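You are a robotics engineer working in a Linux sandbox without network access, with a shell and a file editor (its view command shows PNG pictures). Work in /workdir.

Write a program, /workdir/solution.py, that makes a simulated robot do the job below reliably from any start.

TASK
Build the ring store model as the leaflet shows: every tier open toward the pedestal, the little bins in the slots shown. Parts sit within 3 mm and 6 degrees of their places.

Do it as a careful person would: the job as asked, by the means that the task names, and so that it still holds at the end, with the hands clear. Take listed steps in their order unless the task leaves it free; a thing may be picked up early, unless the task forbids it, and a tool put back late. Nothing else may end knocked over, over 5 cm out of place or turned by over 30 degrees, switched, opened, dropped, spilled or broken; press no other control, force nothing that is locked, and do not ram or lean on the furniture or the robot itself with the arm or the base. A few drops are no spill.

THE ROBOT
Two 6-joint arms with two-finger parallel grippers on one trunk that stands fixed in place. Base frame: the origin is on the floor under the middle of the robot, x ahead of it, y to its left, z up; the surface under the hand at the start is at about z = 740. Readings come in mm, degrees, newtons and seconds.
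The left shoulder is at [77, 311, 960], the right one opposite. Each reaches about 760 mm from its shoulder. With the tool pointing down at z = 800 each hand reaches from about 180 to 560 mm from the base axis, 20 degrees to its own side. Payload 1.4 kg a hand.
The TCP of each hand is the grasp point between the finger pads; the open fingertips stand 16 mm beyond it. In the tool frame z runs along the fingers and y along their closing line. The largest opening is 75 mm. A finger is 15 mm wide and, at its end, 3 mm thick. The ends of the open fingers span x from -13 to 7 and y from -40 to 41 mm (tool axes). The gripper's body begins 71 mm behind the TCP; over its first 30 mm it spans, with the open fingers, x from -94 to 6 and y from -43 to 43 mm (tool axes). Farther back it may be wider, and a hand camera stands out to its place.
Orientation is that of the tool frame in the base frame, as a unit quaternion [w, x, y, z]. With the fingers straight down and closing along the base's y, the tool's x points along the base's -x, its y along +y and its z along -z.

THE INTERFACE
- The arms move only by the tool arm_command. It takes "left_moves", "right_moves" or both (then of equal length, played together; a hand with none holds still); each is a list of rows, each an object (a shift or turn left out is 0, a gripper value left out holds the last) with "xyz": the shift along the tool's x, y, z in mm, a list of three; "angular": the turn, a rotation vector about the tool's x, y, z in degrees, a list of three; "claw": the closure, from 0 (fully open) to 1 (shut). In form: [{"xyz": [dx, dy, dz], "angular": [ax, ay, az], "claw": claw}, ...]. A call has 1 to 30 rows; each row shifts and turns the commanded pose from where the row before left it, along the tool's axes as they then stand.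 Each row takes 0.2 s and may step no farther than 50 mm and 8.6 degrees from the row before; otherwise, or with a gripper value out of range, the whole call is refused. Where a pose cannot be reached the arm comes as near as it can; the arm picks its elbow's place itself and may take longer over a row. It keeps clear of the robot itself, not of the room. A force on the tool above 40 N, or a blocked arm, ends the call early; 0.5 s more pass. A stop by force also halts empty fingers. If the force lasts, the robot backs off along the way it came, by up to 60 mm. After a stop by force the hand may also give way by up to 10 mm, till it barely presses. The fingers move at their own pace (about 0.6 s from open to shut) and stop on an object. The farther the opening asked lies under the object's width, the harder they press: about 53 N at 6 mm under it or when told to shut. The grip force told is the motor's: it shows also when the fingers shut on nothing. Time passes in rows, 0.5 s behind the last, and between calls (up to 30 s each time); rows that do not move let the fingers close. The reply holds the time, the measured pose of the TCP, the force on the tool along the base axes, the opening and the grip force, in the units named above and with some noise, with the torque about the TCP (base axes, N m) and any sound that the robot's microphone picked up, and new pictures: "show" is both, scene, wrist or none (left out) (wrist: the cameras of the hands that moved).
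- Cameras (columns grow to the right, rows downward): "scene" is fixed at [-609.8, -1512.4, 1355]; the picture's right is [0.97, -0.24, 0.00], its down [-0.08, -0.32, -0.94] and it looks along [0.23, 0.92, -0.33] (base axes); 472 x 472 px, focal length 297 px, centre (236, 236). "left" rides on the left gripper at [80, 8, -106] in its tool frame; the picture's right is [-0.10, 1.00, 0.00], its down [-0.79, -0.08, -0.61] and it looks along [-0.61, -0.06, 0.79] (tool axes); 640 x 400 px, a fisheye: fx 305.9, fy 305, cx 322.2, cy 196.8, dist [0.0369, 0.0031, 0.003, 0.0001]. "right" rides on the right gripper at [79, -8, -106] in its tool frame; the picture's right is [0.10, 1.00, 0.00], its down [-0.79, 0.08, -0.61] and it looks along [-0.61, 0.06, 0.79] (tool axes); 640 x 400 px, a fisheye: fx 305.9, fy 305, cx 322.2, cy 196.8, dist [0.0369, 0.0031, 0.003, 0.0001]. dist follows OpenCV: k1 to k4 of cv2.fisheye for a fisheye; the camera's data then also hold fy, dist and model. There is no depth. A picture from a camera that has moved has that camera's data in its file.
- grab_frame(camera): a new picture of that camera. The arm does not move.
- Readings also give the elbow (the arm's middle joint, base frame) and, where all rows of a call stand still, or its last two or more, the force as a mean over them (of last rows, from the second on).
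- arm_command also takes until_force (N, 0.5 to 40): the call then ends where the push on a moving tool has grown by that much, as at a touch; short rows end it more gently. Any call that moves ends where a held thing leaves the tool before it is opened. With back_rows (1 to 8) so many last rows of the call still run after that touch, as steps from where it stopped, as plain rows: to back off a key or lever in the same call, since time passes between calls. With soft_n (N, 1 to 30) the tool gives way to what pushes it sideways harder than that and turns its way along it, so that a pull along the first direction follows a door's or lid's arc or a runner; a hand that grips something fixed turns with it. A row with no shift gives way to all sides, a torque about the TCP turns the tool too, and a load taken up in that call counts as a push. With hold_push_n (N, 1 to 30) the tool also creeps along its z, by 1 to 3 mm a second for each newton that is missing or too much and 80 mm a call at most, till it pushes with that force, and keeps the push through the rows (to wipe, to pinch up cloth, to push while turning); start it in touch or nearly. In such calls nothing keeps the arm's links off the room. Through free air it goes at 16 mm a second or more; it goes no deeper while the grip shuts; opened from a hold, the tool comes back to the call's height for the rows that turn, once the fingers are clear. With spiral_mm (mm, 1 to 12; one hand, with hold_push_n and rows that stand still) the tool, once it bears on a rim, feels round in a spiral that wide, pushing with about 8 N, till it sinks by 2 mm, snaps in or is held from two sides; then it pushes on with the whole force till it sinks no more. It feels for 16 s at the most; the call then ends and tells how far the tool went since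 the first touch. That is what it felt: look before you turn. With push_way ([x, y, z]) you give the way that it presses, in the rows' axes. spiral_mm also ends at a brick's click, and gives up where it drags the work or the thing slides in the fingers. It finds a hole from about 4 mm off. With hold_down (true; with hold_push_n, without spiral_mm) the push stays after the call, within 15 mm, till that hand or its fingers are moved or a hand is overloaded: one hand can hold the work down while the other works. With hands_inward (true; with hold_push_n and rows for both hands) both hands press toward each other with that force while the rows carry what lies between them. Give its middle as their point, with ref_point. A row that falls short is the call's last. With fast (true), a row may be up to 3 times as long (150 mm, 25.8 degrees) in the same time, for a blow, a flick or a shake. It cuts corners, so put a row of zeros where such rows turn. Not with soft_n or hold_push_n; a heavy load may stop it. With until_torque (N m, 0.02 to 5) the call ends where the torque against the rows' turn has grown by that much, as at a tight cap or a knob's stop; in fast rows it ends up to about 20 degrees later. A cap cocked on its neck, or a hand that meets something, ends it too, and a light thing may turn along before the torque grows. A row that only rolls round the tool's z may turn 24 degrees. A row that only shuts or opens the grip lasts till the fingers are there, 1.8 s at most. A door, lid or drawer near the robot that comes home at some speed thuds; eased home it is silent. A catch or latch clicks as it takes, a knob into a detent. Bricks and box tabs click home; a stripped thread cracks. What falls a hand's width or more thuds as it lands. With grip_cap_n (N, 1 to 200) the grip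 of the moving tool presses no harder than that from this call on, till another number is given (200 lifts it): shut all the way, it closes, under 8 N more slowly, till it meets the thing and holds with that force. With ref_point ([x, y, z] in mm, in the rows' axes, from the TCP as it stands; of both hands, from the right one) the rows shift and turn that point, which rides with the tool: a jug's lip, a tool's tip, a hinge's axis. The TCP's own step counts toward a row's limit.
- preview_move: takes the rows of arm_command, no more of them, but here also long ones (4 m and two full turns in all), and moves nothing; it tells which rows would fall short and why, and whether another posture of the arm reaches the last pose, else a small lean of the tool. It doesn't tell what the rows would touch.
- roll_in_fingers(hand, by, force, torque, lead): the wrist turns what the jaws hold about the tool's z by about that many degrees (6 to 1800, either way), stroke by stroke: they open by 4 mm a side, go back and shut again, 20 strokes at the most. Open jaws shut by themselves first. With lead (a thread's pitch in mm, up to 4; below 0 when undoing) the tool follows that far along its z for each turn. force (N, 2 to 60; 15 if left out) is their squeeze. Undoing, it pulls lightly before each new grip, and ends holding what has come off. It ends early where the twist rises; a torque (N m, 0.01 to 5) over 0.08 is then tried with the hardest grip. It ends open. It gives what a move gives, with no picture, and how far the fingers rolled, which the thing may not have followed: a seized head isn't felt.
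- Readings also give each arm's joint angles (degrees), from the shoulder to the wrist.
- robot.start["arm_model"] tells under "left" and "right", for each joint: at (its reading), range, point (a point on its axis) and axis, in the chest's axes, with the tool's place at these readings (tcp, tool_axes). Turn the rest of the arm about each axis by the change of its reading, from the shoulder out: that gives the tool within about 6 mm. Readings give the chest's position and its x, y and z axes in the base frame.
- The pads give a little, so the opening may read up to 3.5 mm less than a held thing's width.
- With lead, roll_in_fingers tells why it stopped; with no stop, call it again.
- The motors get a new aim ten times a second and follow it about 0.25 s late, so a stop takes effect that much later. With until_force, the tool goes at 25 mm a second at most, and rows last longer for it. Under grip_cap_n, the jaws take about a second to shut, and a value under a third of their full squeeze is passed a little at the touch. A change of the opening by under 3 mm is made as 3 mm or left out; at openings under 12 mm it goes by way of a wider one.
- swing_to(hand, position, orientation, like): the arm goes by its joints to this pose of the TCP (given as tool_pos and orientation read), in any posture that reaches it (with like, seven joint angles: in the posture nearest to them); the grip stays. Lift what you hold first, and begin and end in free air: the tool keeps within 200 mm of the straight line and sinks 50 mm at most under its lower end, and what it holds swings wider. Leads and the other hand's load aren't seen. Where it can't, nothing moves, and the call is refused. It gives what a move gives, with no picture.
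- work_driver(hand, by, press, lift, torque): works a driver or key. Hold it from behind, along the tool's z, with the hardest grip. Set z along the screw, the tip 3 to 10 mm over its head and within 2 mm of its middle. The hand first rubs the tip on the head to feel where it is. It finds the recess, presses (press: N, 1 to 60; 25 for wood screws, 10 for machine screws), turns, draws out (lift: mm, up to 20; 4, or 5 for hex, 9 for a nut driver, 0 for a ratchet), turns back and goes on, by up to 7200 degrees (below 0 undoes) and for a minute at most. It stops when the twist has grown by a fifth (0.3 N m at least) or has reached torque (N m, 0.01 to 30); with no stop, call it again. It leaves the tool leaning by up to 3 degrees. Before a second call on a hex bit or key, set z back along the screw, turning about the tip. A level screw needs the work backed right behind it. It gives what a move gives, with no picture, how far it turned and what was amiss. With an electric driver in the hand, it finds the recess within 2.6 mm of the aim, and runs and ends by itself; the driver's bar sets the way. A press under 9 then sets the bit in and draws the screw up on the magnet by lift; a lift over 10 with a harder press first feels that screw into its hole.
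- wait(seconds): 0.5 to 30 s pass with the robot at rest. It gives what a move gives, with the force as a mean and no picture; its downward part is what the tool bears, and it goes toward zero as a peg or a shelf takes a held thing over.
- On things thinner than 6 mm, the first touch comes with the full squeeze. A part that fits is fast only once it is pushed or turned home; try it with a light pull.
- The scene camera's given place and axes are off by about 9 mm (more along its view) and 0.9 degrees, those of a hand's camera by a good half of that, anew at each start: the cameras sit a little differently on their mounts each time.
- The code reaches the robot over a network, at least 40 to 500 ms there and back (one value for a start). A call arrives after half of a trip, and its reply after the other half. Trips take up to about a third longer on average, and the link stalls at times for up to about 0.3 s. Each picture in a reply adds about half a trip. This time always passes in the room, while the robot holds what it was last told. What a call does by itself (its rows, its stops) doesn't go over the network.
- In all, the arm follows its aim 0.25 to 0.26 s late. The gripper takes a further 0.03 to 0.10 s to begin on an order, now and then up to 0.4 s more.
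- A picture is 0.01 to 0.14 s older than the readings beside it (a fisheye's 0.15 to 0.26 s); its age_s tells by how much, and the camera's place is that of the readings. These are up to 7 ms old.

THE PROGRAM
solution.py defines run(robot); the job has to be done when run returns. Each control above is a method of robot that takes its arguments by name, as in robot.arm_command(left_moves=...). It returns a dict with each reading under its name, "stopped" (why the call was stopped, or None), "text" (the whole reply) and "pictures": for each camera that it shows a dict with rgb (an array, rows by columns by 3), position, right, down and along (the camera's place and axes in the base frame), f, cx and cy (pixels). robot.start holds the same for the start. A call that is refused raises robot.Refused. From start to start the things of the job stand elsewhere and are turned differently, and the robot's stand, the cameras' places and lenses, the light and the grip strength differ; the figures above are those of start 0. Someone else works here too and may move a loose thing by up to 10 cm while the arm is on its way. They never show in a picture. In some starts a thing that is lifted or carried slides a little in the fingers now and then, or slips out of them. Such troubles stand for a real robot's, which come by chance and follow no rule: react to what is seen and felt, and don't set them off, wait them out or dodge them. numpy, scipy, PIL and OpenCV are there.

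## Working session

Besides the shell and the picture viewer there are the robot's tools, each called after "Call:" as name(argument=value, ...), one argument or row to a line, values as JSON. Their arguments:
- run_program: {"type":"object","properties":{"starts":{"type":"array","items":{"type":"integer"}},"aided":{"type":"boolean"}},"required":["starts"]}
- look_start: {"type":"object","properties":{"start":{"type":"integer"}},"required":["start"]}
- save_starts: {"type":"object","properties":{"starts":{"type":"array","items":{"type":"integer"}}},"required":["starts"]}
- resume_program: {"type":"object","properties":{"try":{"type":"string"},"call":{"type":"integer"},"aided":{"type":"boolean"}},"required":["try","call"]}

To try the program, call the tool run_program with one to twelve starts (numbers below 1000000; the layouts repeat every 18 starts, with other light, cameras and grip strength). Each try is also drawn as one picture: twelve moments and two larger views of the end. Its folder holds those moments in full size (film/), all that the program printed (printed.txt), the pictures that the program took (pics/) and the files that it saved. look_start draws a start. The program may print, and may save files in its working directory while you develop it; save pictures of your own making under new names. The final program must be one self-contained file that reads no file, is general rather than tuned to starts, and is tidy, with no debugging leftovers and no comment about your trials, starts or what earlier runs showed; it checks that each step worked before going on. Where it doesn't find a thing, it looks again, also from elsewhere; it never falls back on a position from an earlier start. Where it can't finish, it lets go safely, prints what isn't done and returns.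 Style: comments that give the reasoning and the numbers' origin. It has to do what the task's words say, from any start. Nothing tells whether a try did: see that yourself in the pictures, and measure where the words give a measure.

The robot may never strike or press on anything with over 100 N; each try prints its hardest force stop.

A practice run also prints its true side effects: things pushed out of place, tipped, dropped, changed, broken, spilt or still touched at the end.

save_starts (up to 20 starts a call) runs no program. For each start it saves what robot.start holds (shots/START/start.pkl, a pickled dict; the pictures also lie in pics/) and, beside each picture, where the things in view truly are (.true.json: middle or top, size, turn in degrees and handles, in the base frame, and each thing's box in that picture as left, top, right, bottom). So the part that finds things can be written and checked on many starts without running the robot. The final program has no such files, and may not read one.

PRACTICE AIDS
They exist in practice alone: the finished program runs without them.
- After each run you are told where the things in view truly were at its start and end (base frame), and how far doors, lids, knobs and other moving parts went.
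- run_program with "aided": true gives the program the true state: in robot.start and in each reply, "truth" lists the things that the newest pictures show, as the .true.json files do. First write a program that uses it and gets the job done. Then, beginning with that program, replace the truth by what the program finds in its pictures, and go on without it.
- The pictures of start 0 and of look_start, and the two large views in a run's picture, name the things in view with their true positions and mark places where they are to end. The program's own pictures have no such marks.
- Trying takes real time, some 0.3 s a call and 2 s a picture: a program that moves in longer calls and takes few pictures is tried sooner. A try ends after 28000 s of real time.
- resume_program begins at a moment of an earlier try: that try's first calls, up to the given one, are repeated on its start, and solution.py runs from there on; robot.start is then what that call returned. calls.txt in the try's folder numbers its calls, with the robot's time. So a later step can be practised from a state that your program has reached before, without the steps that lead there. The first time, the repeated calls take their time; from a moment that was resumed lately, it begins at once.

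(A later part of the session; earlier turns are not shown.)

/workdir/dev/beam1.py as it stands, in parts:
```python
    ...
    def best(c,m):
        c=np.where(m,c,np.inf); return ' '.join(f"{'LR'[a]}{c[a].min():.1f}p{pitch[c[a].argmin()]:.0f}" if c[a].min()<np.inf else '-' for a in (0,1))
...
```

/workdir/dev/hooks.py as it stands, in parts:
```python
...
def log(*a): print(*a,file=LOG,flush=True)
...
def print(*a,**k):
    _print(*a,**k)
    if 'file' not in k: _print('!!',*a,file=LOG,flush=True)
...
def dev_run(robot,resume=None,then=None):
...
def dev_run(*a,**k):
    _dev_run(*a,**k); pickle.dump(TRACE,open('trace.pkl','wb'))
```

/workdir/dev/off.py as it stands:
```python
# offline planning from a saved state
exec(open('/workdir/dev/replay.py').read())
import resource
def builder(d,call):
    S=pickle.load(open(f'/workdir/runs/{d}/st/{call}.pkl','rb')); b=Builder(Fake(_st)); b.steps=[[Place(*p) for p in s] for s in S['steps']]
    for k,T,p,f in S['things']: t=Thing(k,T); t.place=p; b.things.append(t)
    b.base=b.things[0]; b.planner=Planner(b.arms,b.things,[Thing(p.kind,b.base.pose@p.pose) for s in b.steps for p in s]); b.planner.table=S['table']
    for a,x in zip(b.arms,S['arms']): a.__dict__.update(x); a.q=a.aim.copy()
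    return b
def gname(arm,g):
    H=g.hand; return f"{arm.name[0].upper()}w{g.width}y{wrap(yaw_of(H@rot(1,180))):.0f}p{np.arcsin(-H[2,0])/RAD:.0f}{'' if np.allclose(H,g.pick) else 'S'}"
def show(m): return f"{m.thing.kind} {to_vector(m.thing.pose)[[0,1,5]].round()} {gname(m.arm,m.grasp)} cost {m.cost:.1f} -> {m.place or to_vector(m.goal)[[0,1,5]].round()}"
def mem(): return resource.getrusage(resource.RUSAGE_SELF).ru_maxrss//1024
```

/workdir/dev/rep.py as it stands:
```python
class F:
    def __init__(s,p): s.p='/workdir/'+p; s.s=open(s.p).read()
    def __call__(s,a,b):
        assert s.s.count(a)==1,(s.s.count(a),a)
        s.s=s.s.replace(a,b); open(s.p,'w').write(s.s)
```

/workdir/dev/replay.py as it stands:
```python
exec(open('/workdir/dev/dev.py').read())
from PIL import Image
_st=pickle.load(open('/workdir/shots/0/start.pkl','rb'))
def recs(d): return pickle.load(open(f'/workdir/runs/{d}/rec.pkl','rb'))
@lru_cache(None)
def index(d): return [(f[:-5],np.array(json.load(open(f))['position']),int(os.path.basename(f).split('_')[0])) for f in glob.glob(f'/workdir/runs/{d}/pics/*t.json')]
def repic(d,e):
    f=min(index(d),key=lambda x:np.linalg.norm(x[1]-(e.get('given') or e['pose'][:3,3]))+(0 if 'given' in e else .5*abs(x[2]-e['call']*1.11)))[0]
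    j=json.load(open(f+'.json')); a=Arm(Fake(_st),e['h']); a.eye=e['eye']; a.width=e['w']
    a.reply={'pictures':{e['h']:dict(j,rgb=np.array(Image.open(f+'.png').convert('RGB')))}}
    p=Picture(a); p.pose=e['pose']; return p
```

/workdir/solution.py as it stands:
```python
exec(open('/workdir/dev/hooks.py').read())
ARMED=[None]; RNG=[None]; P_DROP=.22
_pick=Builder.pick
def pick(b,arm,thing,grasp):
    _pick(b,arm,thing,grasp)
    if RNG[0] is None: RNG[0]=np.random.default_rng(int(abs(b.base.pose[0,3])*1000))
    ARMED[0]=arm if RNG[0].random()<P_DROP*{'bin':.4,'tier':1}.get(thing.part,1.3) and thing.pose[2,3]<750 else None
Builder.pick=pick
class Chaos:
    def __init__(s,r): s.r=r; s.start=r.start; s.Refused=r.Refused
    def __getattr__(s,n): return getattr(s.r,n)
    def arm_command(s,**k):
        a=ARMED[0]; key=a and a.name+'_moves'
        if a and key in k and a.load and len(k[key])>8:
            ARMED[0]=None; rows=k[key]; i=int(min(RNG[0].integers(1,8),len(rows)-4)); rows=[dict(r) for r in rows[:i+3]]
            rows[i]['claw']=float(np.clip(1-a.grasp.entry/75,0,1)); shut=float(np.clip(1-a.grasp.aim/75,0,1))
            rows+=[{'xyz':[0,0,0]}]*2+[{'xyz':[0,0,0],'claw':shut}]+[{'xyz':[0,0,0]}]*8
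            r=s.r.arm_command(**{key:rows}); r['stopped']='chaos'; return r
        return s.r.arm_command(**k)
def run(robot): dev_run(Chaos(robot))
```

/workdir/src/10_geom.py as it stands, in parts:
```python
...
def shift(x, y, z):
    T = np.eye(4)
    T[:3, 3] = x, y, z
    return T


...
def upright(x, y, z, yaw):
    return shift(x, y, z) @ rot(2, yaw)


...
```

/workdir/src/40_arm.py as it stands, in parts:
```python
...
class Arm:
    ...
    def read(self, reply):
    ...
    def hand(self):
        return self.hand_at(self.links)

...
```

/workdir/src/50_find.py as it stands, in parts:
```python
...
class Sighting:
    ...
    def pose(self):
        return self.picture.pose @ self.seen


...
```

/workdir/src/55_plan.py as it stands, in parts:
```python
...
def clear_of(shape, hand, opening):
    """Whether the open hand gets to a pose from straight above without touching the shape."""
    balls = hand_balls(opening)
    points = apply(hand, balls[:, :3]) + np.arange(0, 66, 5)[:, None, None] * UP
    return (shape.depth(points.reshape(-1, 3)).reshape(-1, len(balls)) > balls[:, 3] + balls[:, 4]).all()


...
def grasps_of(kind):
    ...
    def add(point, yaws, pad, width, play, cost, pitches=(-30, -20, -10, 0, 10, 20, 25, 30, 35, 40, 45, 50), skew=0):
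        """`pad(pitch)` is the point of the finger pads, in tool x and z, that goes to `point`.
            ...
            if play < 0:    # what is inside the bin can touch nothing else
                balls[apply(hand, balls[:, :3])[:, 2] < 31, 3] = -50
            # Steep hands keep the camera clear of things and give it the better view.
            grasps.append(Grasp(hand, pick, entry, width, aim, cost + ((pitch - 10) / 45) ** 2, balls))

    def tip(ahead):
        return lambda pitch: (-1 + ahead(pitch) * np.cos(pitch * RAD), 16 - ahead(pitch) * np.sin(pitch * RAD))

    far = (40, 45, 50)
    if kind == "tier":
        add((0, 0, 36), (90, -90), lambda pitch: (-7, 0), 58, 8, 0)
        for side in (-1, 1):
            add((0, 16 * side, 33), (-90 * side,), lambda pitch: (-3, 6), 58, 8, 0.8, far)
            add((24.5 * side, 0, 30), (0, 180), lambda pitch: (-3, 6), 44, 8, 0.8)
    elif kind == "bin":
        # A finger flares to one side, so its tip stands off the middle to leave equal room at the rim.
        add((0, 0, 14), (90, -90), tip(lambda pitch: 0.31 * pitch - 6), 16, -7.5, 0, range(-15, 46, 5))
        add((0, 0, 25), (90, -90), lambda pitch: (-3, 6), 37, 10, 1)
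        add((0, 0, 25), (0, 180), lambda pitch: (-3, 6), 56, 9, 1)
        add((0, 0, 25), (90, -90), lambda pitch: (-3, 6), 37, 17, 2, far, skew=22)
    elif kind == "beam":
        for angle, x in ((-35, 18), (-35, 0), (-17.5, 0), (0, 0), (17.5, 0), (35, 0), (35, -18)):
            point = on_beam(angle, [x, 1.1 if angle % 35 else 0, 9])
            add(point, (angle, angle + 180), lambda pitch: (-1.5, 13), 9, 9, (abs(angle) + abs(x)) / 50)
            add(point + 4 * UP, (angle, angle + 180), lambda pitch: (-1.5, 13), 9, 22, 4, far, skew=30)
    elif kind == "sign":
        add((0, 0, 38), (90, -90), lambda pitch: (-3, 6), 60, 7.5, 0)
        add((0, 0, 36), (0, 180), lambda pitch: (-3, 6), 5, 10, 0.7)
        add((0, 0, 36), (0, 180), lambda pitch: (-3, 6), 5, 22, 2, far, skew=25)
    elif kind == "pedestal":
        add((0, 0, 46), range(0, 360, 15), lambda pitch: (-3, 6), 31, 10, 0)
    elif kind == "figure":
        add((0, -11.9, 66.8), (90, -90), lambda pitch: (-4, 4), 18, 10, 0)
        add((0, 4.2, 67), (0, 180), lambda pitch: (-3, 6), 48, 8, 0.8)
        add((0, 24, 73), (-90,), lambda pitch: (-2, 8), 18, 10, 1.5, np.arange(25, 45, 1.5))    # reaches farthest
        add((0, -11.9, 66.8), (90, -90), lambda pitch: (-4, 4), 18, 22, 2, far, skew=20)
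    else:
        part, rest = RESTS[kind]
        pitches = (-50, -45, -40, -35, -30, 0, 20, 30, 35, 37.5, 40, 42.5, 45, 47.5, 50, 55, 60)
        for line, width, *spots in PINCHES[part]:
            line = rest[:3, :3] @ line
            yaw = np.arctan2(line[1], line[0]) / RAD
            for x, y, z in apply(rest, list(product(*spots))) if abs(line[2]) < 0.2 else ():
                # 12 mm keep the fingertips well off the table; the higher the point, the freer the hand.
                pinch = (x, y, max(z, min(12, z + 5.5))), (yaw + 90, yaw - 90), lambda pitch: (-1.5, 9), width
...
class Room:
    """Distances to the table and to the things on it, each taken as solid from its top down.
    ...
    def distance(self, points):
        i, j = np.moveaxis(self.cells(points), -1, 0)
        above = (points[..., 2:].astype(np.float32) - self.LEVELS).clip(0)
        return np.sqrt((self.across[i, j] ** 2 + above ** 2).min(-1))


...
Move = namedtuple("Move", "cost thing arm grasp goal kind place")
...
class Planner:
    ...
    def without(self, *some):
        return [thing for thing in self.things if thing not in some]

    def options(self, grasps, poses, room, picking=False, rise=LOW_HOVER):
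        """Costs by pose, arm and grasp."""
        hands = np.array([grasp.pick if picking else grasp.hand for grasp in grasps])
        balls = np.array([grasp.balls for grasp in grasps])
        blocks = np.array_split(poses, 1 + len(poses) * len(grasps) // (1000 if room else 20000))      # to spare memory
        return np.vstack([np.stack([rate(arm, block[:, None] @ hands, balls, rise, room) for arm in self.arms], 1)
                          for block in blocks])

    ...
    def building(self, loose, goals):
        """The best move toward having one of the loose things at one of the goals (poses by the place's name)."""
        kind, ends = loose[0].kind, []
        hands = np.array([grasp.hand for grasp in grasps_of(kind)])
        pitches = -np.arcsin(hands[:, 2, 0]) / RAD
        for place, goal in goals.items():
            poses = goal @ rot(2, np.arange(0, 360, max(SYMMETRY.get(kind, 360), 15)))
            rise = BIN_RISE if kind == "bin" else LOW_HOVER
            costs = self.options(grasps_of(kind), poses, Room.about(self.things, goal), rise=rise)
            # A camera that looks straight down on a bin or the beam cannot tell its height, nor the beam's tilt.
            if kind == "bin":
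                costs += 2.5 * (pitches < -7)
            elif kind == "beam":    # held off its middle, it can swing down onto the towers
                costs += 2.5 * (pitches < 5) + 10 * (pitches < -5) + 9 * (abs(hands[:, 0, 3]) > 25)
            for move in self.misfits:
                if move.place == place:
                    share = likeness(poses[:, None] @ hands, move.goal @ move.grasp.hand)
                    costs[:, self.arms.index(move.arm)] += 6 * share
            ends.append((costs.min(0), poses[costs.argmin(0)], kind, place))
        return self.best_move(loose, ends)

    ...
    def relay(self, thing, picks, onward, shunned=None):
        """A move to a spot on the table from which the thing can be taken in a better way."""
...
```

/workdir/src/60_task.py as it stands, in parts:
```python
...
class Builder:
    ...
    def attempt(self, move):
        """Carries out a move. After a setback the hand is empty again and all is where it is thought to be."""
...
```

Call:
run_program(
  starts=[90,102,75,77,79,80],
)

```text
start 90: the program ran to its end; ended at 2549 s after 762 calls; force stops 0; side effects: none; picture: runs/057_start90/film.png
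truly, at the start (base frame, mm): model base middle [478.0, 46.0, 751.0], turned -88.0 degrees; rack tier middle [290.0, 257.0, 762.0], turned -37.0 degrees; rack tier middle [384.0, 250.0, 762.0], turned 79.0 degrees; rack tier middle [295.0, 474.0, 762.0], turned 49.0 degrees; model bin middle [372.0, -393.0, 755.0], turned 97.0 degrees; model bin middle [334.0, -502.0, 755.0], turned 62.0 degrees; rack tier middle [294.0, 128.0, 762.0], turned -18.0 degrees; rack tier middle [465.0, 392.0, 762.0], turned -52.0 degrees; rack tier middle [331.0, 359.0, 762.0], turned 65.0 degrees; model bin middle [296.0, -402.0, 755.0], turned 144.0 degrees; model bin middle [420.0, -152.0, 755.0], turned -94.0 degrees; rack tier middle [482.0, 266.0, 762.0], turned 157.0 degrees; rack tier middle [683.0, 404.0, 762.0], turned 115.0 degrees; rack tier middle [414.0, 516.0, 762.0], turned 163.0 degrees; model bin middle [310.0, -110.0, 755.0], turned 70.0 degrees; model bin middle [513.0, -181.0, 755.0], turned -66.0 degrees
truly, at the end (base frame, mm): model base middle [478.0, 46.0, 751.0], turned -88.0 degrees; rack tier middle [519.0, 129.0, 776.0], turned -53.0 degrees; rack tier middle [519.0, 128.0, 854.0], turned -53.0 degrees; rack tier middle [519.0, 128.0, 815.0], turned -53.0 degrees; model bin middle [523.0, -31.0, 772.0], turned 57.0 degrees; model bin middle [523.0, -31.0, 850.0], turned 56.0 degrees; rack tier middle [525.0, -33.0, 776.0], turned -123.0 degrees; model bin middle [517.0, 125.0, 850.0], turned 126.0 degrees; model bin middle [545.0, 49.0, 811.0], turned -88.0 degrees; rack tier middle [526.0, -34.0, 854.0], turned -123.0 degrees; rack tier middle [548.0, 48.0, 854.0], turned -88.0 degrees; rack tier middle [526.0, -33.0, 815.0], turned -123.0 degrees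; model bin middle [516.0, 128.0, 772.0], turned 127.0 degrees; model bin middle [544.0, 49.0, 850.0], turned -87.0 degrees; model bin middle [522.0, -30.0, 811.0], turned 57.0 degrees; curved tie beam middle [548.0, 48.0, 880.0], turned -88.0 degrees
Setback: the left arm fell short: chaos.
Setback: the tier has slipped out of the fingers.
Setback: the left arm fell short: chaos.
Setback: the tier has slipped out of the fingers.
Setback: the left arm fell short: chaos.
Setback: the bin has slipped out of the fingers.
Setback: the right arm fell short: chaos.
Setback: the figure has slipped out of the fingers.
Setback: the right arm fell short: stopped in row 5 (right hand): the held thing left the tool; the commanded pose is now the measured one.
Setback: the figure has slipped out of the fingers.
Setback: the right arm fell short: chaos.
Setback: the figure has slipped out of the fingers.
Setback: the right arm fell short: chaos.
Setback: the figure has slipped out of the fingers.
calls 762 MB 508 real 1262 missing []

start 102: the program ran to its end; ended at 1642 s after 495 calls; force stops 0; side effects: none; picture: runs/057_start102/film.png
truly, at the start (base frame, mm): model base middle [471.0, -53.0, 751.0], turned -89.0 degrees; rack tier middle [277.0, 136.0, 762.0], turned -35.0 degrees; rack tier middle [280.0, 261.0, 762.0], turned -128.0 degrees; rack tier middle [277.0, 382.0, 762.0], turned -26.0 degrees; model bin middle [318.0, -350.0, 755.0], turned -1.0 degrees; model bin middle [531.0, -517.0, 755.0], turned 39.0 degrees; rack tier middle [392.0, 142.0, 762.0], turned -100.0 degrees; rack tier middle [392.0, 244.0, 762.0], turned -132.0 degrees; rack tier middle [427.0, 334.0, 762.0], turned -81.0 degrees; model bin middle [277.0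, -255.0, 755.0], turned 74.0 degrees; model bin middle [421.0, -251.0, 755.0], turned 50.0 degrees; rack tier middle [479.0, 165.0, 762.0], turned -95.0 degrees; rack tier middle [370.0, 457.0, 762.0], turned 12.0 degrees; rack tier middle [735.0, 240.0, 762.0], turned -105.0 degrees; model bin middle [281.0, -15.0, 755.0], turned -93.0 degrees; model bin middle [446.0, -447.0, 755.0], turned -115.0 degrees
truly, at the end (base frame, mm): model base middle [471.0, -53.0, 751.0], turned -89.0 degrees; rack tier middle [515.0, -133.0, 776.0], turned -124.0 degrees; rack tier middle [540.0, -52.0, 776.0], turned -89.0 degrees; model bin middle [513.0, -131.0, 850.0], turned 56.0 degrees; rack tier middle [513.0, 29.0, 776.0], turned -54.0 degrees; rack tier middle [512.0, 29.0, 815.0], turned -54.0 degrees; rack tier middle [540.0, -51.0, 854.0], turned -88.0 degrees; model bin middle [537.0, -51.0, 850.0], turned -88.0 degrees; model bin middle [512.0, -132.0, 772.0], turned 56.0 degrees; rack tier middle [515.0, -133.0, 815.0], turned -124.0 degrees; rack tier middle [512.0, 29.0, 854.0], turned -54.0 degrees; rack tier middle [515.0, -132.0, 854.0], turned -124.0 degrees; model bin middle [510.0, 27.0, 850.0], turned -53.0 degrees; model bin middle [513.0, -131.0, 811.0], turned -124.0 degrees; model bin middle [511.0, 27.0, 772.0], turned -54.0 degrees; curved tie beam middle [540.0, -51.0, 880.0], turned -89.0 degrees
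Setback: the left arm fell short: chaos.
Setback: the tier has slipped out of the fingers.
Setback: the left arm fell short: chaos.
Setback: the tier has slipped out of the fingers.
Setback: the left arm fell short: chaos.
Setback: the beam has slipped out of the fingers.
Setback: the left arm fell short: chaos.
Setback: the beam has slipped out of the fingers.
calls 495 MB 418 real 908 missing []

start 75: the program ran to its end; ended at 2631 s after 603 calls; force stops 0; side effects: none; picture: runs/057_start75/film.png
truly, at the start (base frame, mm): model base middle [445.0, -10.0, 751.0], turned -90.0 degrees; rack tier middle [274.0, 192.0, 762.0], turned -3.0 degrees; rack tier middle [277.0, 62.0, 762.0], turned -81.0 degrees; rack tier middle [289.0, 434.0, 762.0], turned 105.0 degrees; model bin middle [275.0, -49.0, 755.0], turned 60.0 degrees; model bin middle [598.0, -246.0, 755.0], turned -18.0 degrees; rack tier middle [305.0, 305.0, 762.0], turned 178.0 degrees; rack tier middle [365.0, 198.0, 762.0], turned 144.0 degrees; rack tier middle [372.0, 407.0, 762.0], turned -5.0 degrees; model bin middle [295.0, -347.0, 755.0], turned 83.0 degrees; model bin middle [441.0, -361.0, 755.0], turned 70.0 degrees; rack tier middle [685.0, 313.0, 762.0], turned 143.0 degrees; rack tier middle [467.0, 280.0, 762.0], turned 65.0 degrees; rack tier middle [471.0, 431.0, 762.0], turned 53.0 degrees; model bin middle [365.0, -230.0, 755.0], turned 61.0 degrees; model bin middle [595.0, -163.0, 755.0], turned -166.0 degrees
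truly, at the end (base frame, mm): model base middle [445.0, -10.0, 751.0], turned -90.0 degrees; rack tier middle [488.0, -91.0, 776.0], turned -125.0 degrees; rack tier middle [488.0, -91.0, 815.0], turned -125.0 degrees; rack tier middle [488.0, 71.0, 854.0], turned -55.0 degrees; model bin middle [484.0, 68.0, 772.0], turned -55.0 degrees; model bin middle [511.0, -8.0, 811.0], turned -90.0 degrees; rack tier middle [514.0, -10.0, 776.0], turned -90.0 degrees; rack tier middle [488.0, 71.0, 815.0], turned -55.0 degrees; rack tier middle [488.0, 71.0, 776.0], turned -55.0 degrees; model bin middle [295.0, -347.0, 755.0], turned 83.0 degrees; model bin middle [485.0, -90.0, 772.0], turned 54.0 degrees; rack tier middle [762.0, 261.0, 762.0], turned 131.0 degrees; rack tier middle [513.0, -10.0, 854.0], turned -89.0 degrees; rack tier middle [514.0, -10.0, 815.0], turned -90.0 degrees; model bin middle [486.0, -89.0, 811.0], turned 54.0 degrees; model bin middle [595.0, -163.0, 755.0], turned -166.0 degrees
Setback: the right arm fell short: chaos.
Setback: the bin has slipped out of the fingers.
Setback: the right arm fell short: chaos.
Setback: the bin has slipped out of the fingers.
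Setback: a bin is not where it was.
Setback: the left arm fell short: chaos.
Setback: the tier has slipped out of the fingers.
Setback: a tier is not where it was.
Setback: the left arm fell short: chaos.
Setback: the beam has slipped out of the fingers.
Setback: the left arm fell short: chaos.
Setback: the tier has slipped out of the fingers.
EXC Failed('there is no tier that a hand can take and set in')
calls 603 MB 444 real 1363 missing ['tier 3 of the right tower', 'bin 3 of the left tower', 'bin 3 of the middle tower']

start 77: the program ran to its end; ended at 1696 s after 525 calls; force stops 0; side effects: none; picture: runs/057_start77/film.png
truly, at the start (base frame, mm): model base middle [404.0, -174.0, 751.0], turned -89.0 degrees; rack tier middle [226.0, -79.0, 762.0], turned -83.0 degrees; rack tier middle [237.0, 39.0, 762.0], turned 128.0 degrees; rack tier middle [230.0, 217.0, 762.0], turned -102.0 degrees; model bin middle [234.0, -166.0, 755.0], turned -79.0 degrees; model bin middle [267.0, -397.0, 755.0], turned -17.0 degrees; rack tier middle [417.0, 42.0, 762.0], turned 84.0 degrees; rack tier middle [329.0, 70.0, 762.0], turned -84.0 degrees; rack tier middle [342.0, 175.0, 762.0], turned 115.0 degrees; model bin middle [277.0, -514.0, 755.0], turned -102.0 degrees; model bin middle [564.0, -554.0, 755.0], turned -134.0 degrees; rack tier middle [351.0, 276.0, 762.0], turned -128.0 degrees; rack tier middle [433.0, 169.0, 762.0], turned -75.0 degrees; rack tier middle [578.0, 296.0, 762.0], turned 21.0 degrees; model bin middle [393.0, -463.0, 755.0], turned 32.0 degrees; model bin middle [439.0, -357.0, 755.0], turned -75.0 degrees
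truly, at the end (base frame, mm): model base middle [404.0, -174.0, 751.0], turned -89.0 degrees; rack tier middle [473.0, -172.0, 776.0], turned -89.0 degrees; rack tier middle [449.0, -253.0, 854.0], turned -124.0 degrees; rack tier middle [472.0, -171.0, 854.0], turned -88.0 degrees; model bin middle [443.0, -92.0, 850.0], turned -54.0 degrees; model bin middle [470.0, -171.0, 811.0], turned 91.0 degrees; rack tier middle [446.0, -91.0, 815.0], turned -54.0 degrees; rack tier middle [445.0, -92.0, 776.0], turned -54.0 degrees; rack tier middle [473.0, -172.0, 815.0], turned -89.0 degrees; model bin middle [445.0, -250.0, 850.0], turned -123.0 degrees; model bin middle [470.0, -172.0, 850.0], turned -89.0 degrees; rack tier middle [449.0, -253.0, 776.0], turned -124.0 degrees; rack tier middle [449.0, -253.0, 815.0], turned -124.0 degrees; rack tier middle [446.0, -91.0, 854.0], turned -54.0 degrees; model bin middle [446.0, -252.0, 772.0], turned 56.0 degrees; model bin middle [443.0, -94.0, 772.0], turned -54.0 degrees
Setback: the right arm fell short: chaos.
Setback: the tier has slipped out of the fingers.
Setback: the right arm fell short: chaos.
Setback: the tier has slipped out of the fingers.
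Setback: the right arm fell short: chaos.
Setback: the bin has slipped out of the fingers.
calls 525 MB 421 real 941 missing []

start 79: the program ran to its end; ended at 2964 s after 803 calls; force stops 0; side effects: none; picture: runs/057_start79/film.png
truly, at the start (base frame, mm): model base middle [395.0, -10.0, 751.0], turned -90.0 degrees; rack tier middle [224.0, 210.0, 762.0], turned -11.0 degrees; rack tier middle [326.0, 386.0, 762.0], turned -170.0 degrees; rack tier middle [225.0, 357.0, 762.0], turned -85.0 degrees; model bin middle [572.0, -305.0, 755.0], turned 162.0 degrees; model bin middle [294.0, -347.0, 755.0], turned 143.0 degrees; rack tier middle [324.0, 205.0, 762.0], turned -18.0 degrees; rack tier middle [229.0, 52.0, 762.0], turned -12.0 degrees; rack tier middle [314.0, 531.0, 762.0], turned -139.0 degrees; model bin middle [231.0, -49.0, 755.0], turned -64.0 degrees; model bin middle [377.0, -531.0, 755.0], turned -140.0 degrees; rack tier middle [438.0, 278.0, 762.0], turned 0.0 degrees; rack tier middle [511.0, 469.0, 762.0], turned -70.0 degrees; rack tier middle [419.0, 407.0, 762.0], turned 142.0 degrees; model bin middle [298.0, -425.0, 755.0], turned 88.0 degrees; model bin middle [221.0, -218.0, 755.0], turned -77.0 degrees
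truly, at the end (base frame, mm): model base middle [395.0, -10.0, 751.0], turned -90.0 degrees; rack tier middle [438.0, -91.0, 854.0], turned -125.0 degrees; rack tier middle [463.0, -10.0, 815.0], turned -90.0 degrees; rack tier middle [463.0, -10.0, 854.0], turned -90.0 degrees; model bin middle [459.0, -9.0, 811.0], turned 90.0 degrees; model bin middle [435.0, -89.0, 772.0], turned 54.0 degrees; rack tier middle [438.0, 71.0, 776.0], turned -55.0 degrees; rack tier middle [438.0, -91.0, 815.0], turned -125.0 degrees; rack tier middle [464.0, -10.0, 776.0], turned -90.0 degrees; model bin middle [459.0, -11.0, 850.0], turned 90.0 degrees; model bin middle [436.0, 70.0, 772.0], turned -56.0 degrees; rack tier middle [438.0, -91.0, 776.0], turned -125.0 degrees; rack tier middle [438.0, 71.0, 815.0], turned -55.0 degrees; rack tier middle [438.0, 71.0, 854.0], turned -55.0 degrees; model bin middle [435.0, -88.0, 850.0], turned 55.0 degrees; model bin middle [434.0, 70.0, 850.0], turned -55.0 degrees
Setback: the right arm fell short: chaos.
Setback: the figure has slipped out of the fingers.
Setback: a tier is not where it was.
Setback: the left arm fell short: chaos.
Setback: the tier has slipped out of the fingers.
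Setback: the left arm fell short: chaos.
Setback: the tier has slipped out of the fingers.
Setback: the left arm fell short: chaos.
Setback: the tier has slipped out of the fingers.
Setback: the left arm fell short: chaos.
Setback: the tier has slipped out of the fingers.
Setback: the left arm fell short: chaos.
Setback: the tier has slipped out of the fingers.
Setback: the left arm fell short: chaos.
Setback: the tier has slipped out of the fingers.
Setback: the right arm fell short: chaos.
Setback: the tier has slipped out of the fingers.
Setback: the left arm fell short: chaos.
Setback: the tier has slipped out of the fingers.
Setback: the left arm fell short: chaos.
Setback: the tier has slipped out of the fingers.
Setback: the left arm fell short: chaos.
Setback: the tier has slipped out of the fingers.
Setback: the right arm fell short: chaos.
Setback: the tier has slipped out of the fingers.
Setback: the left arm fell short: chaos.
Setback: the beam has slipped out of the fingers.
calls 803 MB 495 real 1432 missing []

start 80: the program ran to its end; ended at 2111 s after 594 calls; force stops 0; side effects: none; picture: runs/057_start80/film.png
truly, at the start (base frame, mm): model base middle [433.0, 30.0, 751.0], turned -89.0 degrees; rack tier middle [247.0, 243.0, 762.0], turned -87.0 degrees; rack tier middle [238.0, 57.0, 762.0], turned -95.0 degrees; rack tier middle [252.0, 473.0, 762.0], turned 95.0 degrees; model bin middle [444.0, -166.0, 755.0], turned -2.0 degrees; model bin middle [253.0, -192.0, 755.0], turned 1.0 degrees; rack tier middle [349.0, 226.0, 762.0], turned -161.0 degrees; rack tier middle [376.0, 337.0, 762.0], turned 36.0 degrees; rack tier middle [335.0, 435.0, 762.0], turned -105.0 degrees; model bin middle [289.0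, -392.0, 755.0], turned 45.0 degrees; model bin middle [363.0, -236.0, 755.0], turned 107.0 degrees; rack tier middle [263.0, 347.0, 762.0], turned 83.0 degrees; rack tier middle [674.0, 263.0, 762.0], turned 71.0 degrees; rack tier middle [432.0, 480.0, 762.0], turned -38.0 degrees; model bin middle [232.0, -40.0, 755.0], turned -107.0 degrees; model bin middle [279.0, -483.0, 755.0], turned -166.0 degrees
truly, at the end (base frame, mm): model base middle [433.0, 30.0, 751.0], turned -89.0 degrees; rack tier middle [477.0, -51.0, 776.0], turned -124.0 degrees; rack tier middle [502.0, 30.0, 854.0], turned -90.0 degrees; model bin middle [474.0, 108.0, 772.0], turned 126.0 degrees; rack tier middle [475.0, 110.0, 815.0], turned -54.0 degrees; rack tier middle [502.0, 30.0, 815.0], turned -90.0 degrees; rack tier middle [502.0, 30.0, 776.0], turned -90.0 degrees; model bin middle [498.0, 31.0, 850.0], turned 91.0 degrees; model bin middle [473.0, -50.0, 811.0], turned 56.0 degrees; rack tier middle [475.0, 110.0, 854.0], turned -54.0 degrees; rack tier middle [477.0, -52.0, 854.0], turned -124.0 degrees; rack tier middle [475.0, 111.0, 776.0], turned -54.0 degrees; model bin middle [473.0, 109.0, 850.0], turned -54.0 degrees; model bin middle [498.0, 31.0, 811.0], turned -90.0 degrees; model bin middle [474.0, -48.0, 850.0], turned 55.0 degrees; curved tie beam middle [502.0, 29.0, 880.0], turned -89.0 degrees
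Setback: the left arm fell short: chaos.
Setback: the tier has slipped out of the fingers.
Setback: the right arm fell short: chaos.
Setback: the tier has slipped out of the fingers.
Setback: the left arm fell short: chaos.
Setback: the beam has slipped out of the fingers.
Setback: the right arm fell short: chaos.
Setback: the pedestal has slipped out of the fingers.
Setback: the right arm fell short: chaos.
Setback: the pedestal has slipped out of the fingers.
Setback: the right arm fell short: chaos.
Setback: the pedestal has slipped out of the fingers.
calls 594 MB 456 real 1058 missing []
```

```bash
cd /workdir; grep -n -E "^==|seek|cand|!!" runs/057_start75/log.txt | cut -c1-170 | tail -42 | head -60; grep -h -E "seek" runs/057_start{90,102,77,79,80}/log.txt | cut -c1-120
```

```text
254:   cand [556.  68. 754.] 3 pics None 1s
255:   cand [364. 118. 754.] 3 pics tier upside down [ 366.  110.  745. -176.] tilt 15 0.35 n1 1s
256:   cand [366. 110. 745.] 6 pics None 4s
257:   cand [404. 118. 754.] 3 pics tier upside down [ 408.  116.  752. -166.] tilt 25 0.28 n1 2s
258:   cand [408. 116. 752.] 6 pics None 4s
259:   cand [212. 146. 740.] 3 pics tier [199. 126. 743. -84.] tilt 25 0.26 n1 1s
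260:   cand [199. 126. 743.] 6 pics None 4s
261:   cand [390. 118. 754.] 3 pics tier upside down [389. 113. 762.  92.] tilt 26 0.33 n2 2s
262:   cand [389. 113. 762.] 6 pics None 4s
263:   cand [514. 134. 754.] 3 pics tier [518. 121. 752.   1.] tilt 22 0.25 n2 2s
264:   cand [518. 121. 752.] 6 pics None 4s
265:   cand [430. 126. 754.] 3 pics tier on its left [436. 127. 763.  93.] tilt 23 0.27 n2 2s
266:   cand [436. 127. 763.] 6 pics None 5s
267:   cand [800. 250. 740.] 3 pics None 1s
268:   cand [800. 306. 740.] 3 pics tier on its front [834. 330. 726. 105.] tilt 8 0.26 n2 1s
269:   cand [834. 330. 726.] 3 pics None 1s
270:   cand [800. 390. 740.] 3 pics None 1s
271:   cand [220. 320. 740.] 3 pics None 1s
272:   cand [400. 320. 740.] 3 pics None 2s
273:   cand [224. 516. 740.] 3 pics None 1s
274:   cand [594. 372. 740.] 3 pics None 2s
275:   cand [414. 288. 740.] 3 pics None 1s
276:   cand [354. 488. 740.] 3 pics None 2s
277:   cand [800. 348. 740.] 3 pics None 1s
278:   cand [800. 496. 740.] 3 pics None 1s
279:   cand [800. 552. 740.] 3 pics None 0s
280:   cand [188. 562. 740.] 3 pics tier upside down [184. 561. 748.   1.] tilt 15 0.27 n2 2s
281:   cand [184. 561. 748.] 6 pics None 4s
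282:   cand [188. 478. 740.] 3 pics None 2s
283:   cand [148. 562. 740.] 3 pics tier upside down [134. 550. 772.  76.] tilt 25 0.25 n1 1s
284:   cand [134. 550. 772.] 6 pics None 4s
285:   cand [566. 674. 740.] 3 pics tier upside down [577. 669. 737.  28.] tilt 15 0.25 n3 2s
286:   cand [577. 669. 737.] 6 pics None 4s
287:   cand [630. 698. 740.] 3 pics None 2s
288:   cand [518. 662. 740.] 3 pics tier upside down [527. 666. 770.   1.] tilt 23 0.27 n2 2s
289:   cand [527. 666. 770.] 6 pics None 4s
290:   cand [500. 662. 740.] 3 pics None 1s
291:   cand [552. 682. 740.] 3 pics None 2s
292:   cand [500. 618. 740.] 3 pics None 2s
293: seek tier 603 -> None
300:!! EXC Failed('there is no tier that a hand can take and set in')
301:!! calls 603 MB 444 real 1363 missing ['tier 3 of the right tower', 'bin 3 of the left tower', 'bin 3 of the middle tower']
 seek tier 207 -> ('tier on its back', array([ 454.,  286.,  741., -100.]), 0.39)
 seek tier 406 -> ('tier', array([689., 375., 742., 109.]), 0.38)
 seek bin 473 -> ('bin', array([ 461., -197.,  739.,   35.]), 0.82)
 seek figure 660 -> ('figure on its right', array([ 492., -283.,  739.,   13.]), 0.55)
 seek figure 679 -> ('figure on its right', array([ 472., -281.,  740.,    7.]), 0.54)
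 seek figure 709 -> ('figure on its right', array([ 467., -285.,  739.,  -86.]), 0.55)
 seek figure 729 -> ('figure on its right', array([ 465., -284.,  739.,  -88.]), 0.55)
 seek tier 81 -> ('tier', array([ 499.,  168.,  741., -124.]), 0.45)
 seek tier 273 -> ('tier', array([374., 461., 741.,  12.]), 0.46)
 seek beam 400 -> ('beam', array([578., 242., 741., -83.]), 0.75)
 seek beam 418 -> ('beam', array([564., 242., 741., -87.]), 0.67)
 seek tier 55 -> ('tier', array([349.,  60., 741., -83.]), 0.45)
 seek tier 92 -> ('tier', array([ 354., -116.,  754., -100.]), 0.42)
 seek bin 261 -> ('bin', array([ 316., -422.,  741.,  172.]), 0.81)
 seek figure 51 -> ('figure', array([551., -99., 737., -48.]), 0.55)
 seek tier 90 -> ('tier', array([616., 422., 740., -77.]), 0.45)
 seek tier 109 -> ('tier', array([ 333.,  522.,  740., -137.]), 0.45)
 seek tier 204 -> ('tier', array([ 343.,  376.,  739., -169.]), 0.44)
 seek tier 226 -> ('tier', array([ 347.,  410.,  740., -175.]), 0.47)
 seek tier 245 -> ('tier', array([609., 419., 740., -76.]), 0.46)
 seek tier 280 -> ('tier on its back', array([330., 307., 739.,  50.]), 0.46)
 seek tier 317 -> ('tier', array([347., 280., 739.,  18.]), 0.43)
 seek tier 344 -> ('tier', array([258.,  46., 738., -11.]), 0.49)
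 seek tier 464 -> ('tier', array([430., 401., 740., 134.]), 0.43)
 seek tier 518 -> ('tier', array([285., 348., 740., -32.]), 0.5)
 seek tier 537 -> ('tier', array([301., 346., 740., -58.]), 0.48)
 seek tier 595 -> ('tier', array([261., 196., 739., -29.]), 0.47)
 seek beam 726 -> ('beam', array([582., 279., 740., -67.]), 0.73)
 seek tier 46 -> ('tier', array([ 314.,  273.,  739., -145.]), 0.46)
 seek tier 195 -> ('tier', array([250.,  65., 740., -97.]), 0.46)
 seek beam 448 -> ('beam', array([536., 330., 739., -62.]), 0.69)
 seek pedestal 498 -> ('pedestal on its back', array([ 588., -211.,  741.,  -89.]), 0.52)
 seek pedestal 545 -> ('pedestal', array([ 332., -287.,  740.,    0.]), 0.58)
 seek pedestal 564 -> ('pedestal', array([ 341., -287.,  740.,    0.]), 0.59)
```

```bash
cd /workdir; grep -n -E "^==|seek|!!" runs/057_start75/log.txt | cut -c1-170 | tail -42 | head -60; grep -c cand runs/057_start75/log.txt; grep cand runs/057_start75/log.txt | awk '$(NF-2)>0.3' | tail -22 | cut -c1-140
```

```text
8:== call 32 real 184 tier [367. 423.  -4.] Lw58y90p10 cost 0.0 -> tier 1 of the left tower 
18:== call 48 real 205 tier [273. 204.  -1.] Rw58y90p25 cost 0.1 -> tier 1 of the right tower 
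27:== call 63 real 225 tier [301. 306. 180.] Lw58y90p25 cost 0.3 -> tier 1 of the middle tower 
36:== call 82 real 251 bin [ 454. -355.   71.] Rw16y-90p10 cost 0.3 -> bin 1 of the right tower 
47:== call 105 real 276 bin [ 541. -374.   90.] Rw16y-90p30 cost 0.8 -> bin 1 of the left tower 
52:!! Setback: the right arm fell short: chaos.
53:!! Setback: the bin has slipped out of the fingers.
56: seek bin 123 -> ('bin on its left', array([ 552., -413.,  741.,  100.]), 0.8)
57:== call 123 real 312 bin on its left [ 552. -413.  100.] Rw55y-180p20 cost 3.3 -> [ 470. -400.  -90.]  on its left
61:!! Setback: the right arm fell short: chaos.
62:!! Setback: the bin has slipped out of the fingers.
65: seek bin 143 -> ('bin on its left', array([ 546., -416.,  740.,   89.]), 0.79)
66:== call 143 real 351 bin on its left [ 546. -416.   89.] Rw55y0p0 cost 3.0 -> [ 470. -400.   15.]  on its left
72:== call 155 real 366 bin on its left [ 469. -400.   15.] Rw55y0p40 cost 1.5 -> [ 430. -440.   75.] 
78:!! Setback: a bin is not where it was.
81: seek bin 179 -> ('bin', array([ 429., -477.,  743.,   75.]), 0.84)
82:== call 179 real 407 bin [279. -45.  61.] Lw16y-90p-5 cost 1.0 -> bin 1 of the left tower 
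94:== call 201 real 436 tier [361. 201. 146.] Lw58y90p10 cost 0.2 -> tier 2 of the left tower 
103:== call 217 real 457 tier [285.  68. -80.] Rw44y-180p10 cost 0.8 -> tier 2 of the right tower 
113:== call 233 real 479 tier [461. 446.  54.] Lw44y0p30 cost 1.2 -> tier 2 of the middle tower 
123:== call 257 real 510 bin [ 375. -224.   62.] Rw16y-90p10 cost 0.6 -> bin 2 of the right tower 
136:== call 278 real 542 bin [ 609. -234.  163.] Rw16y-90p40 cost 1.7 -> bin 2 of the middle tower 
146:== call 295 real 565 tier [277. 440. 106.] Lw58y-90p-10 cost 0.6 -> tier 3 of the left tower 
150:!! Setback: the left arm fell short: chaos.
151:!! Setback: the tier has slipped out of the fingers.
154: seek tier 317 -> ('tier', array([385., 448., 740.,  87.]), 0.43)
155:== call 317 real 616 tier [385. 448.  87.] Lw58y-90p-10 cost 0.6 -> tier 3 of the left tower 
165:== call 336 real 643 tier [460. 294.  67.] Lw44y0p30 cost 1.8 -> tier 3 of the middle tower 
175:== call 353 real 669 tier [678. 324. 144.] Lw44y-180p40 cost 2.9 -> [ 530.  290. -150.] 
177:!! Setback: a tier is not where it was.
180: seek tier 362 -> ('tier', array([739., 268., 740., 143.]), 0.4)
181:== call 362 real 697 beam [596. 280. -90.] Lw9y-163p-10 cost 3.0 -> [ 410.  290. -150.] 
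185:!! Setback: the left arm fell short: chaos.
186:!! Setback: the beam has slipped out of the fingers.
189: seek beam 381 -> ('beam', array([583., 279., 741., -91.]), 0.73)
190:== call 381 real 733 tier [739. 268. 143.] Lw44y-180p50 cost 10.2 -> [500. 260. 180.] 
197:!! Setback: the left arm fell short: chaos.
198:!! Setback: the tier has slipped out of the fingers.
201: seek tier 406 -> ('tier', array([759., 275., 740., 132.]), 0.41)
293: seek tier 603 -> None
300:!! EXC Failed('there is no tier that a hand can take and set in')
301:!! calls 603 MB 444 real 1363 missing ['tier 3 of the right tower', 'bin 3 of the left tower', 'bin 3 of the middle tower']
105
   cand [436. 127. 763.] 6 pics None 5s
   cand [800. 250. 740.] 3 pics None 1s
   cand [834. 330. 726.] 3 pics None 1s
   cand [800. 390. 740.] 3 pics None 1s
   cand [220. 320. 740.] 3 pics None 1s
   cand [400. 320. 740.] 3 pics None 2s
   cand [224. 516. 740.] 3 pics None 1s
   cand [594. 372. 740.] 3 pics None 2s
   cand [414. 288. 740.] 3 pics None 1s
   cand [354. 488. 740.] 3 pics None 2s
   cand [800. 348. 740.] 3 pics None 1s
   cand [800. 496. 740.] 3 pics None 1s
   cand [800. 552. 740.] 3 pics None 0s
   cand [184. 561. 748.] 6 pics None 4s
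   cand [188. 478. 740.] 3 pics None 2s
   cand [134. 550. 772.] 6 pics None 4s
   cand [577. 669. 737.] 6 pics None 4s
   cand [630. 698. 740.] 3 pics None 2s
   cand [527. 666. 770.] 6 pics None 4s
   cand [500. 662. 740.] 3 pics None 1s
   cand [552. 682. 740.] 3 pics None 2s
   cand [500. 618. 740.] 3 pics None 2s
```

```bash
cd /workdir; cat > dev/reach.py <<'E'
exec(open('/workdir/dev/off.py').read())
b=builder('057_start75',32); pl=b.planner
for a in b.arms: a.errors=np.zeros(24); a.eye=CAMERA_MOUNTS[a.name]
room=Room([])
for kind in sys.argv[1:] or ['tier','bin','beam','sign','pedestal','figure','tier on its left','tier on its back','tier on its front','tier upside down','figure on its left']:
    G=grasps_of(kind); R=np.arange(600,790,5); out=[]
    for yaw in range(0,360,20):
        c=pl.options(G,np.array([upright(60+r,300,TABLE_Z,yaw) for r in R]),room,True)[:,0].min(1)
        out.append(int(R[np.isfinite(c)].max()) if np.isfinite(c).any() else 0)
    print(f'{kind:18}',len(G),out)
E
python dev/reach.py
```

```text
tier               78 [715, 705, 670, 685, 705, 705, 685, 670, 705, 715, 705, 670, 685, 705, 705, 685, 670, 705]
bin                86 [695, 685, 675, 690, 690, 690, 690, 675, 685, 695, 685, 675, 690, 690, 690, 690, 675, 685]
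beam               252 [785, 740, 690, 660, 645, 645, 660, 690, 740, 785, 785, 785, 765, 715, 715, 765, 785, 785]
sign               60 [690, 690, 685, 670, 690, 690, 670, 685, 690, 690, 690, 685, 670, 690, 690, 670, 685, 690]
pedestal           288 [690, 690, 690, 690, 690, 690, 690, 690, 690, 690, 690, 690, 690, 690, 690, 690, 690, 690]
figure             74 [690, 680, 660, 675, 690, 690, 675, 660, 680, 690, 675, 670, 695, 695, 695, 695, 670, 675]
tier on its left   113 [735, 725, 690, 705, 725, 730, 705, 680, 710, 715, 705, 670, 695, 715, 715, 695, 680, 720]
tier on its back   343 [720, 705, 670, 695, 720, 720, 695, 670, 705, 720, 705, 670, 700, 725, 725, 700, 670, 705]
tier on its front  303 [0, 0, 655, 705, 730, 730, 705, 655, 0, 0, 0, 650, 700, 725, 725, 700, 650, 0]
tier upside down   284 [0, 0, 645, 695, 715, 715, 695, 645, 0, 0, 0, 650, 705, 730, 730, 705, 650, 0]
figure on its left 100 [710, 700, 665, 635, 605, 605, 655, 685, 695, 710, 700, 690, 660, 610, 615, 645, 665, 700]
```

```bash
cd /workdir; cat > /tmp/e.py <<'E'
exec(open('/workdir/dev/rep.py').read())
rep=F('src/55_plan.py')
rep('''    far = (40, 45, 50)
''','''    far, farthest = (40, 45, 50), (50, 54, 58)
''')
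rep('''            add((24.5 * side, 0, 30), (0, 180), lambda pitch: (-3, 6), 44, 8, 0.8)
''','''            add((24.5 * side, 0, 30), (0, 180), lambda pitch: (-3, 6), 44, 8, 0.8)
        for x, y in STUDS:
            add((x, y, 35), (-90 * np.sign(y),), lambda pitch: (-2, 10), 9, 20, 4, farthest, skew=32)
''')
rep('''        add((0, 0, 36), (0, 180), lambda pitch: (-3, 6), 5, 22, 2, far, skew=25)
''','''        add((0, 0, 36), (0, 180), lambda pitch: (-3, 6), 5, 22, 2, far, skew=25)
        for side in (-1, 1):
            add((-20 * side, 0, 42), (90 - 90 * side,), lambda pitch: (-2, 8), 5, 22, 4, farthest, skew=35)
''')
rep('''        add((0, -11.9, 66.8), (90, -90), lambda pitch: (-4, 4), 18, 22, 2, far, skew=20)
''','''        add((0, -11.9, 66.8), (90, -90), lambda pitch: (-4, 4), 18, 22, 2, far + (58, 66), skew=20)
''')
rep('''            elif kind == "beam":    # held off its middle''','''            elif kind in ("tier", "sign"):      # held by a corner, it would tip when pressed home
                costs += 9 * (pitches > 49) * (abs(hands[:, 0, 3]) > 10)
            elif kind == "beam":    # held off its middle''')
E
python /tmp/e.py; python dev/reach.py tier sign figure; python - <<'E'
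exec(open('/workdir/dev/off.py').read())
for k in ('tier','sign'):
    for g in grasps_of(k):
        if g.cost>3.9: print(k,g.hand[:3,3].round(),g.hand[:3,2].round(2),clear_of(SHAPES[k],g.pick,g.entry),end=' | ')
E
```

```text
tier               102 [715, 705, 730, 735, 715, 715, 735, 730, 705, 715, 705, 730, 735, 715, 715, 735, 730, 705]
sign               72 [705, 730, 735, 710, 690, 690, 710, 735, 730, 705, 730, 735, 710, 690, 690, 710, 735, 730]
figure             82 [690, 680, 705, 725, 725, 725, 725, 705, 680, 690, 675, 720, 745, 745, 745, 745, 720, 675]
tier [-24. -27.  40.] [ 0.    0.77 -0.64] True | tier [-24. -27.  40.] [ 0.    0.77 -0.64] True | tier [-24. -27.  39.] [ 0.    0.81 -0.59] True | tier [-24. -27.  39.] [ 0.    0.81 -0.59] True | tier [-24. -27.  39.] [ 0.    0.85 -0.53] False | tier [-24. -27.  39.] [ 0.    0.85 -0.53] True | tier [-24.  27.  40.] [ 0.   -0.77 -0.64] True | tier [-24.  27.  40.] [ 0.   -0.77 -0.64] True | tier [-24.  27.  39.] [ 0.   -0.81 -0.59] True | tier [-24.  27.  39.] [ 0.   -0.81 -0.59] True | tier [-24.  27.  39.] [ 0.   -0.85 -0.53] True | tier [-24.  27.  39.] [ 0.   -0.85 -0.53] False | tier [ 24. -27.  40.] [ 0.    0.77 -0.64] True | tier [ 24. -27.  40.] [ 0.    0.77 -0.64] True | tier [ 24. -27.  39.] [ 0.    0.81 -0.59] True | tier [ 24. -27.  39.] [ 0.    0.81 -0.59] True | tier [ 24. -27.  39.] [ 0.    0.85 -0.53] True | tier [ 24. -27.  39.] [ 0.    0.85 -0.53] False | tier [24. 27. 40.] [ 0.   -0.77 -0.64] True | tier [24. 27. 40.] [ 0.   -0.77 -0.64] True | tier [24. 27. 39.] [ 0.   -0.81 -0.59] True | tier [24. 27. 39.] [ 0.   -0.81 -0.59] True | tier [24. 27. 39.] [ 0.   -0.85 -0.53] False | tier [24. 27. 39.] [ 0.   -0.85 -0.53] True | sign [27. -0. 46.] [-0.77  0.   -0.64] True | sign [27. -0. 46.] [-0.77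  0.   -0.64] True | sign [28. -0. 45.] [-0.81  0.   -0.59] True | sign [28. -0. 45.] [-0.81  0.   -0.59] True | sign [28. -0. 45.] [-0.85  0.   -0.53] True | sign [28. -0. 45.] [-0.85  0.   -0.53] True | sign [-27.   0.  46.] [ 0.77  0.   -0.64] True | sign [-27.   0.  46.] [ 0.77  0.   -0.64] True | sign [-28.   0.  45.] [ 0.81  0.   -0.59] True | sign [-28.   0.  45.] [ 0.81  0.   -0.59] True | sign [-28.   0.  45.] [ 0.85  0.   -0.53] True | sign [-28.   0.  45.] [ 0.85  0.   -0.53] True | 
```

```bash
cd /workdir; sed -i 's/far, farthest = (40, 45, 50), (50, 54, 58)/far, farthest = (40, 45, 50), (50, 54, 57)/' src/55_plan.py; python - <<'E'
exec(open('/workdir/dev/off.py').read())
for k in ('tier','sign','figure'):
    print(k,[(g.width,round(np.arcsin(-g.hand[2,0])/RAD)) for g in grasps_of(k) if not clear_of(SHAPES[k],g.pick,g.entry)])
E
cat > dev/far.py <<'E'
exec(open('/workdir/dev/hooks.py').read())
def far(b):
    pl=b.planner; rng=np.random.default_rng(int(abs(b.base.pose[0,3])*1000))
    for kind in ('tier','tier','tier','tier','sign','sign','figure','figure'):
        G=grasps_of(kind); best=None
        for t in [t for t in b.things if t.kind==kind]:
            picks=pl.picks(t); room=Room(pl.without(t))
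            side=1 if kind=='tier' else -1
            poses=np.array([shift(60,300*side,TABLE_Z)@rot(2,side*a)@shift(rng.uniform(705,722),0,0)@rot(2,rng.uniform(0,360)) for a in rng.uniform(8,20,60)])
            poses=poses[room.distance(poses[:,:3,3]+20*UP)>70]
            c=pl.options(G,poses,room)+picks; ok=pl.options(G,poses,room,True)+[g.cost for g in G]
            c+=np.where(np.isfinite(ok.min((1,2))),0,np.inf)[:,None,None]+5*np.isfinite(ok[...,[g.cost<2.5 for g in G]].min((1,2)))[:,None,None]
            i,a,g=np.unravel_index(c.argmin(),c.shape)
            if c.min()<np.inf and (best is None or c.min()<best.cost): best=Move(c.min(),t,b.arms[a],G[g],poses[i],kind,None)
        if best is None: log('no way out for',kind); continue
        b.attempt(best); t=[x for x in b.things if x.part==kind]; t=max(t,key=lambda x:x.pose[0,3]); t.moves=0
        if t.kind==kind:
            m=pl.relay(t,pl.picks(t),0)
            if m.cost<np.inf: b.attempt(m)
            else: log('no way back')
def run(robot): dev_run(robot,then=far)
E
cp dev/far.py solution.py
```

```text
tier []
sign []
figure []
```

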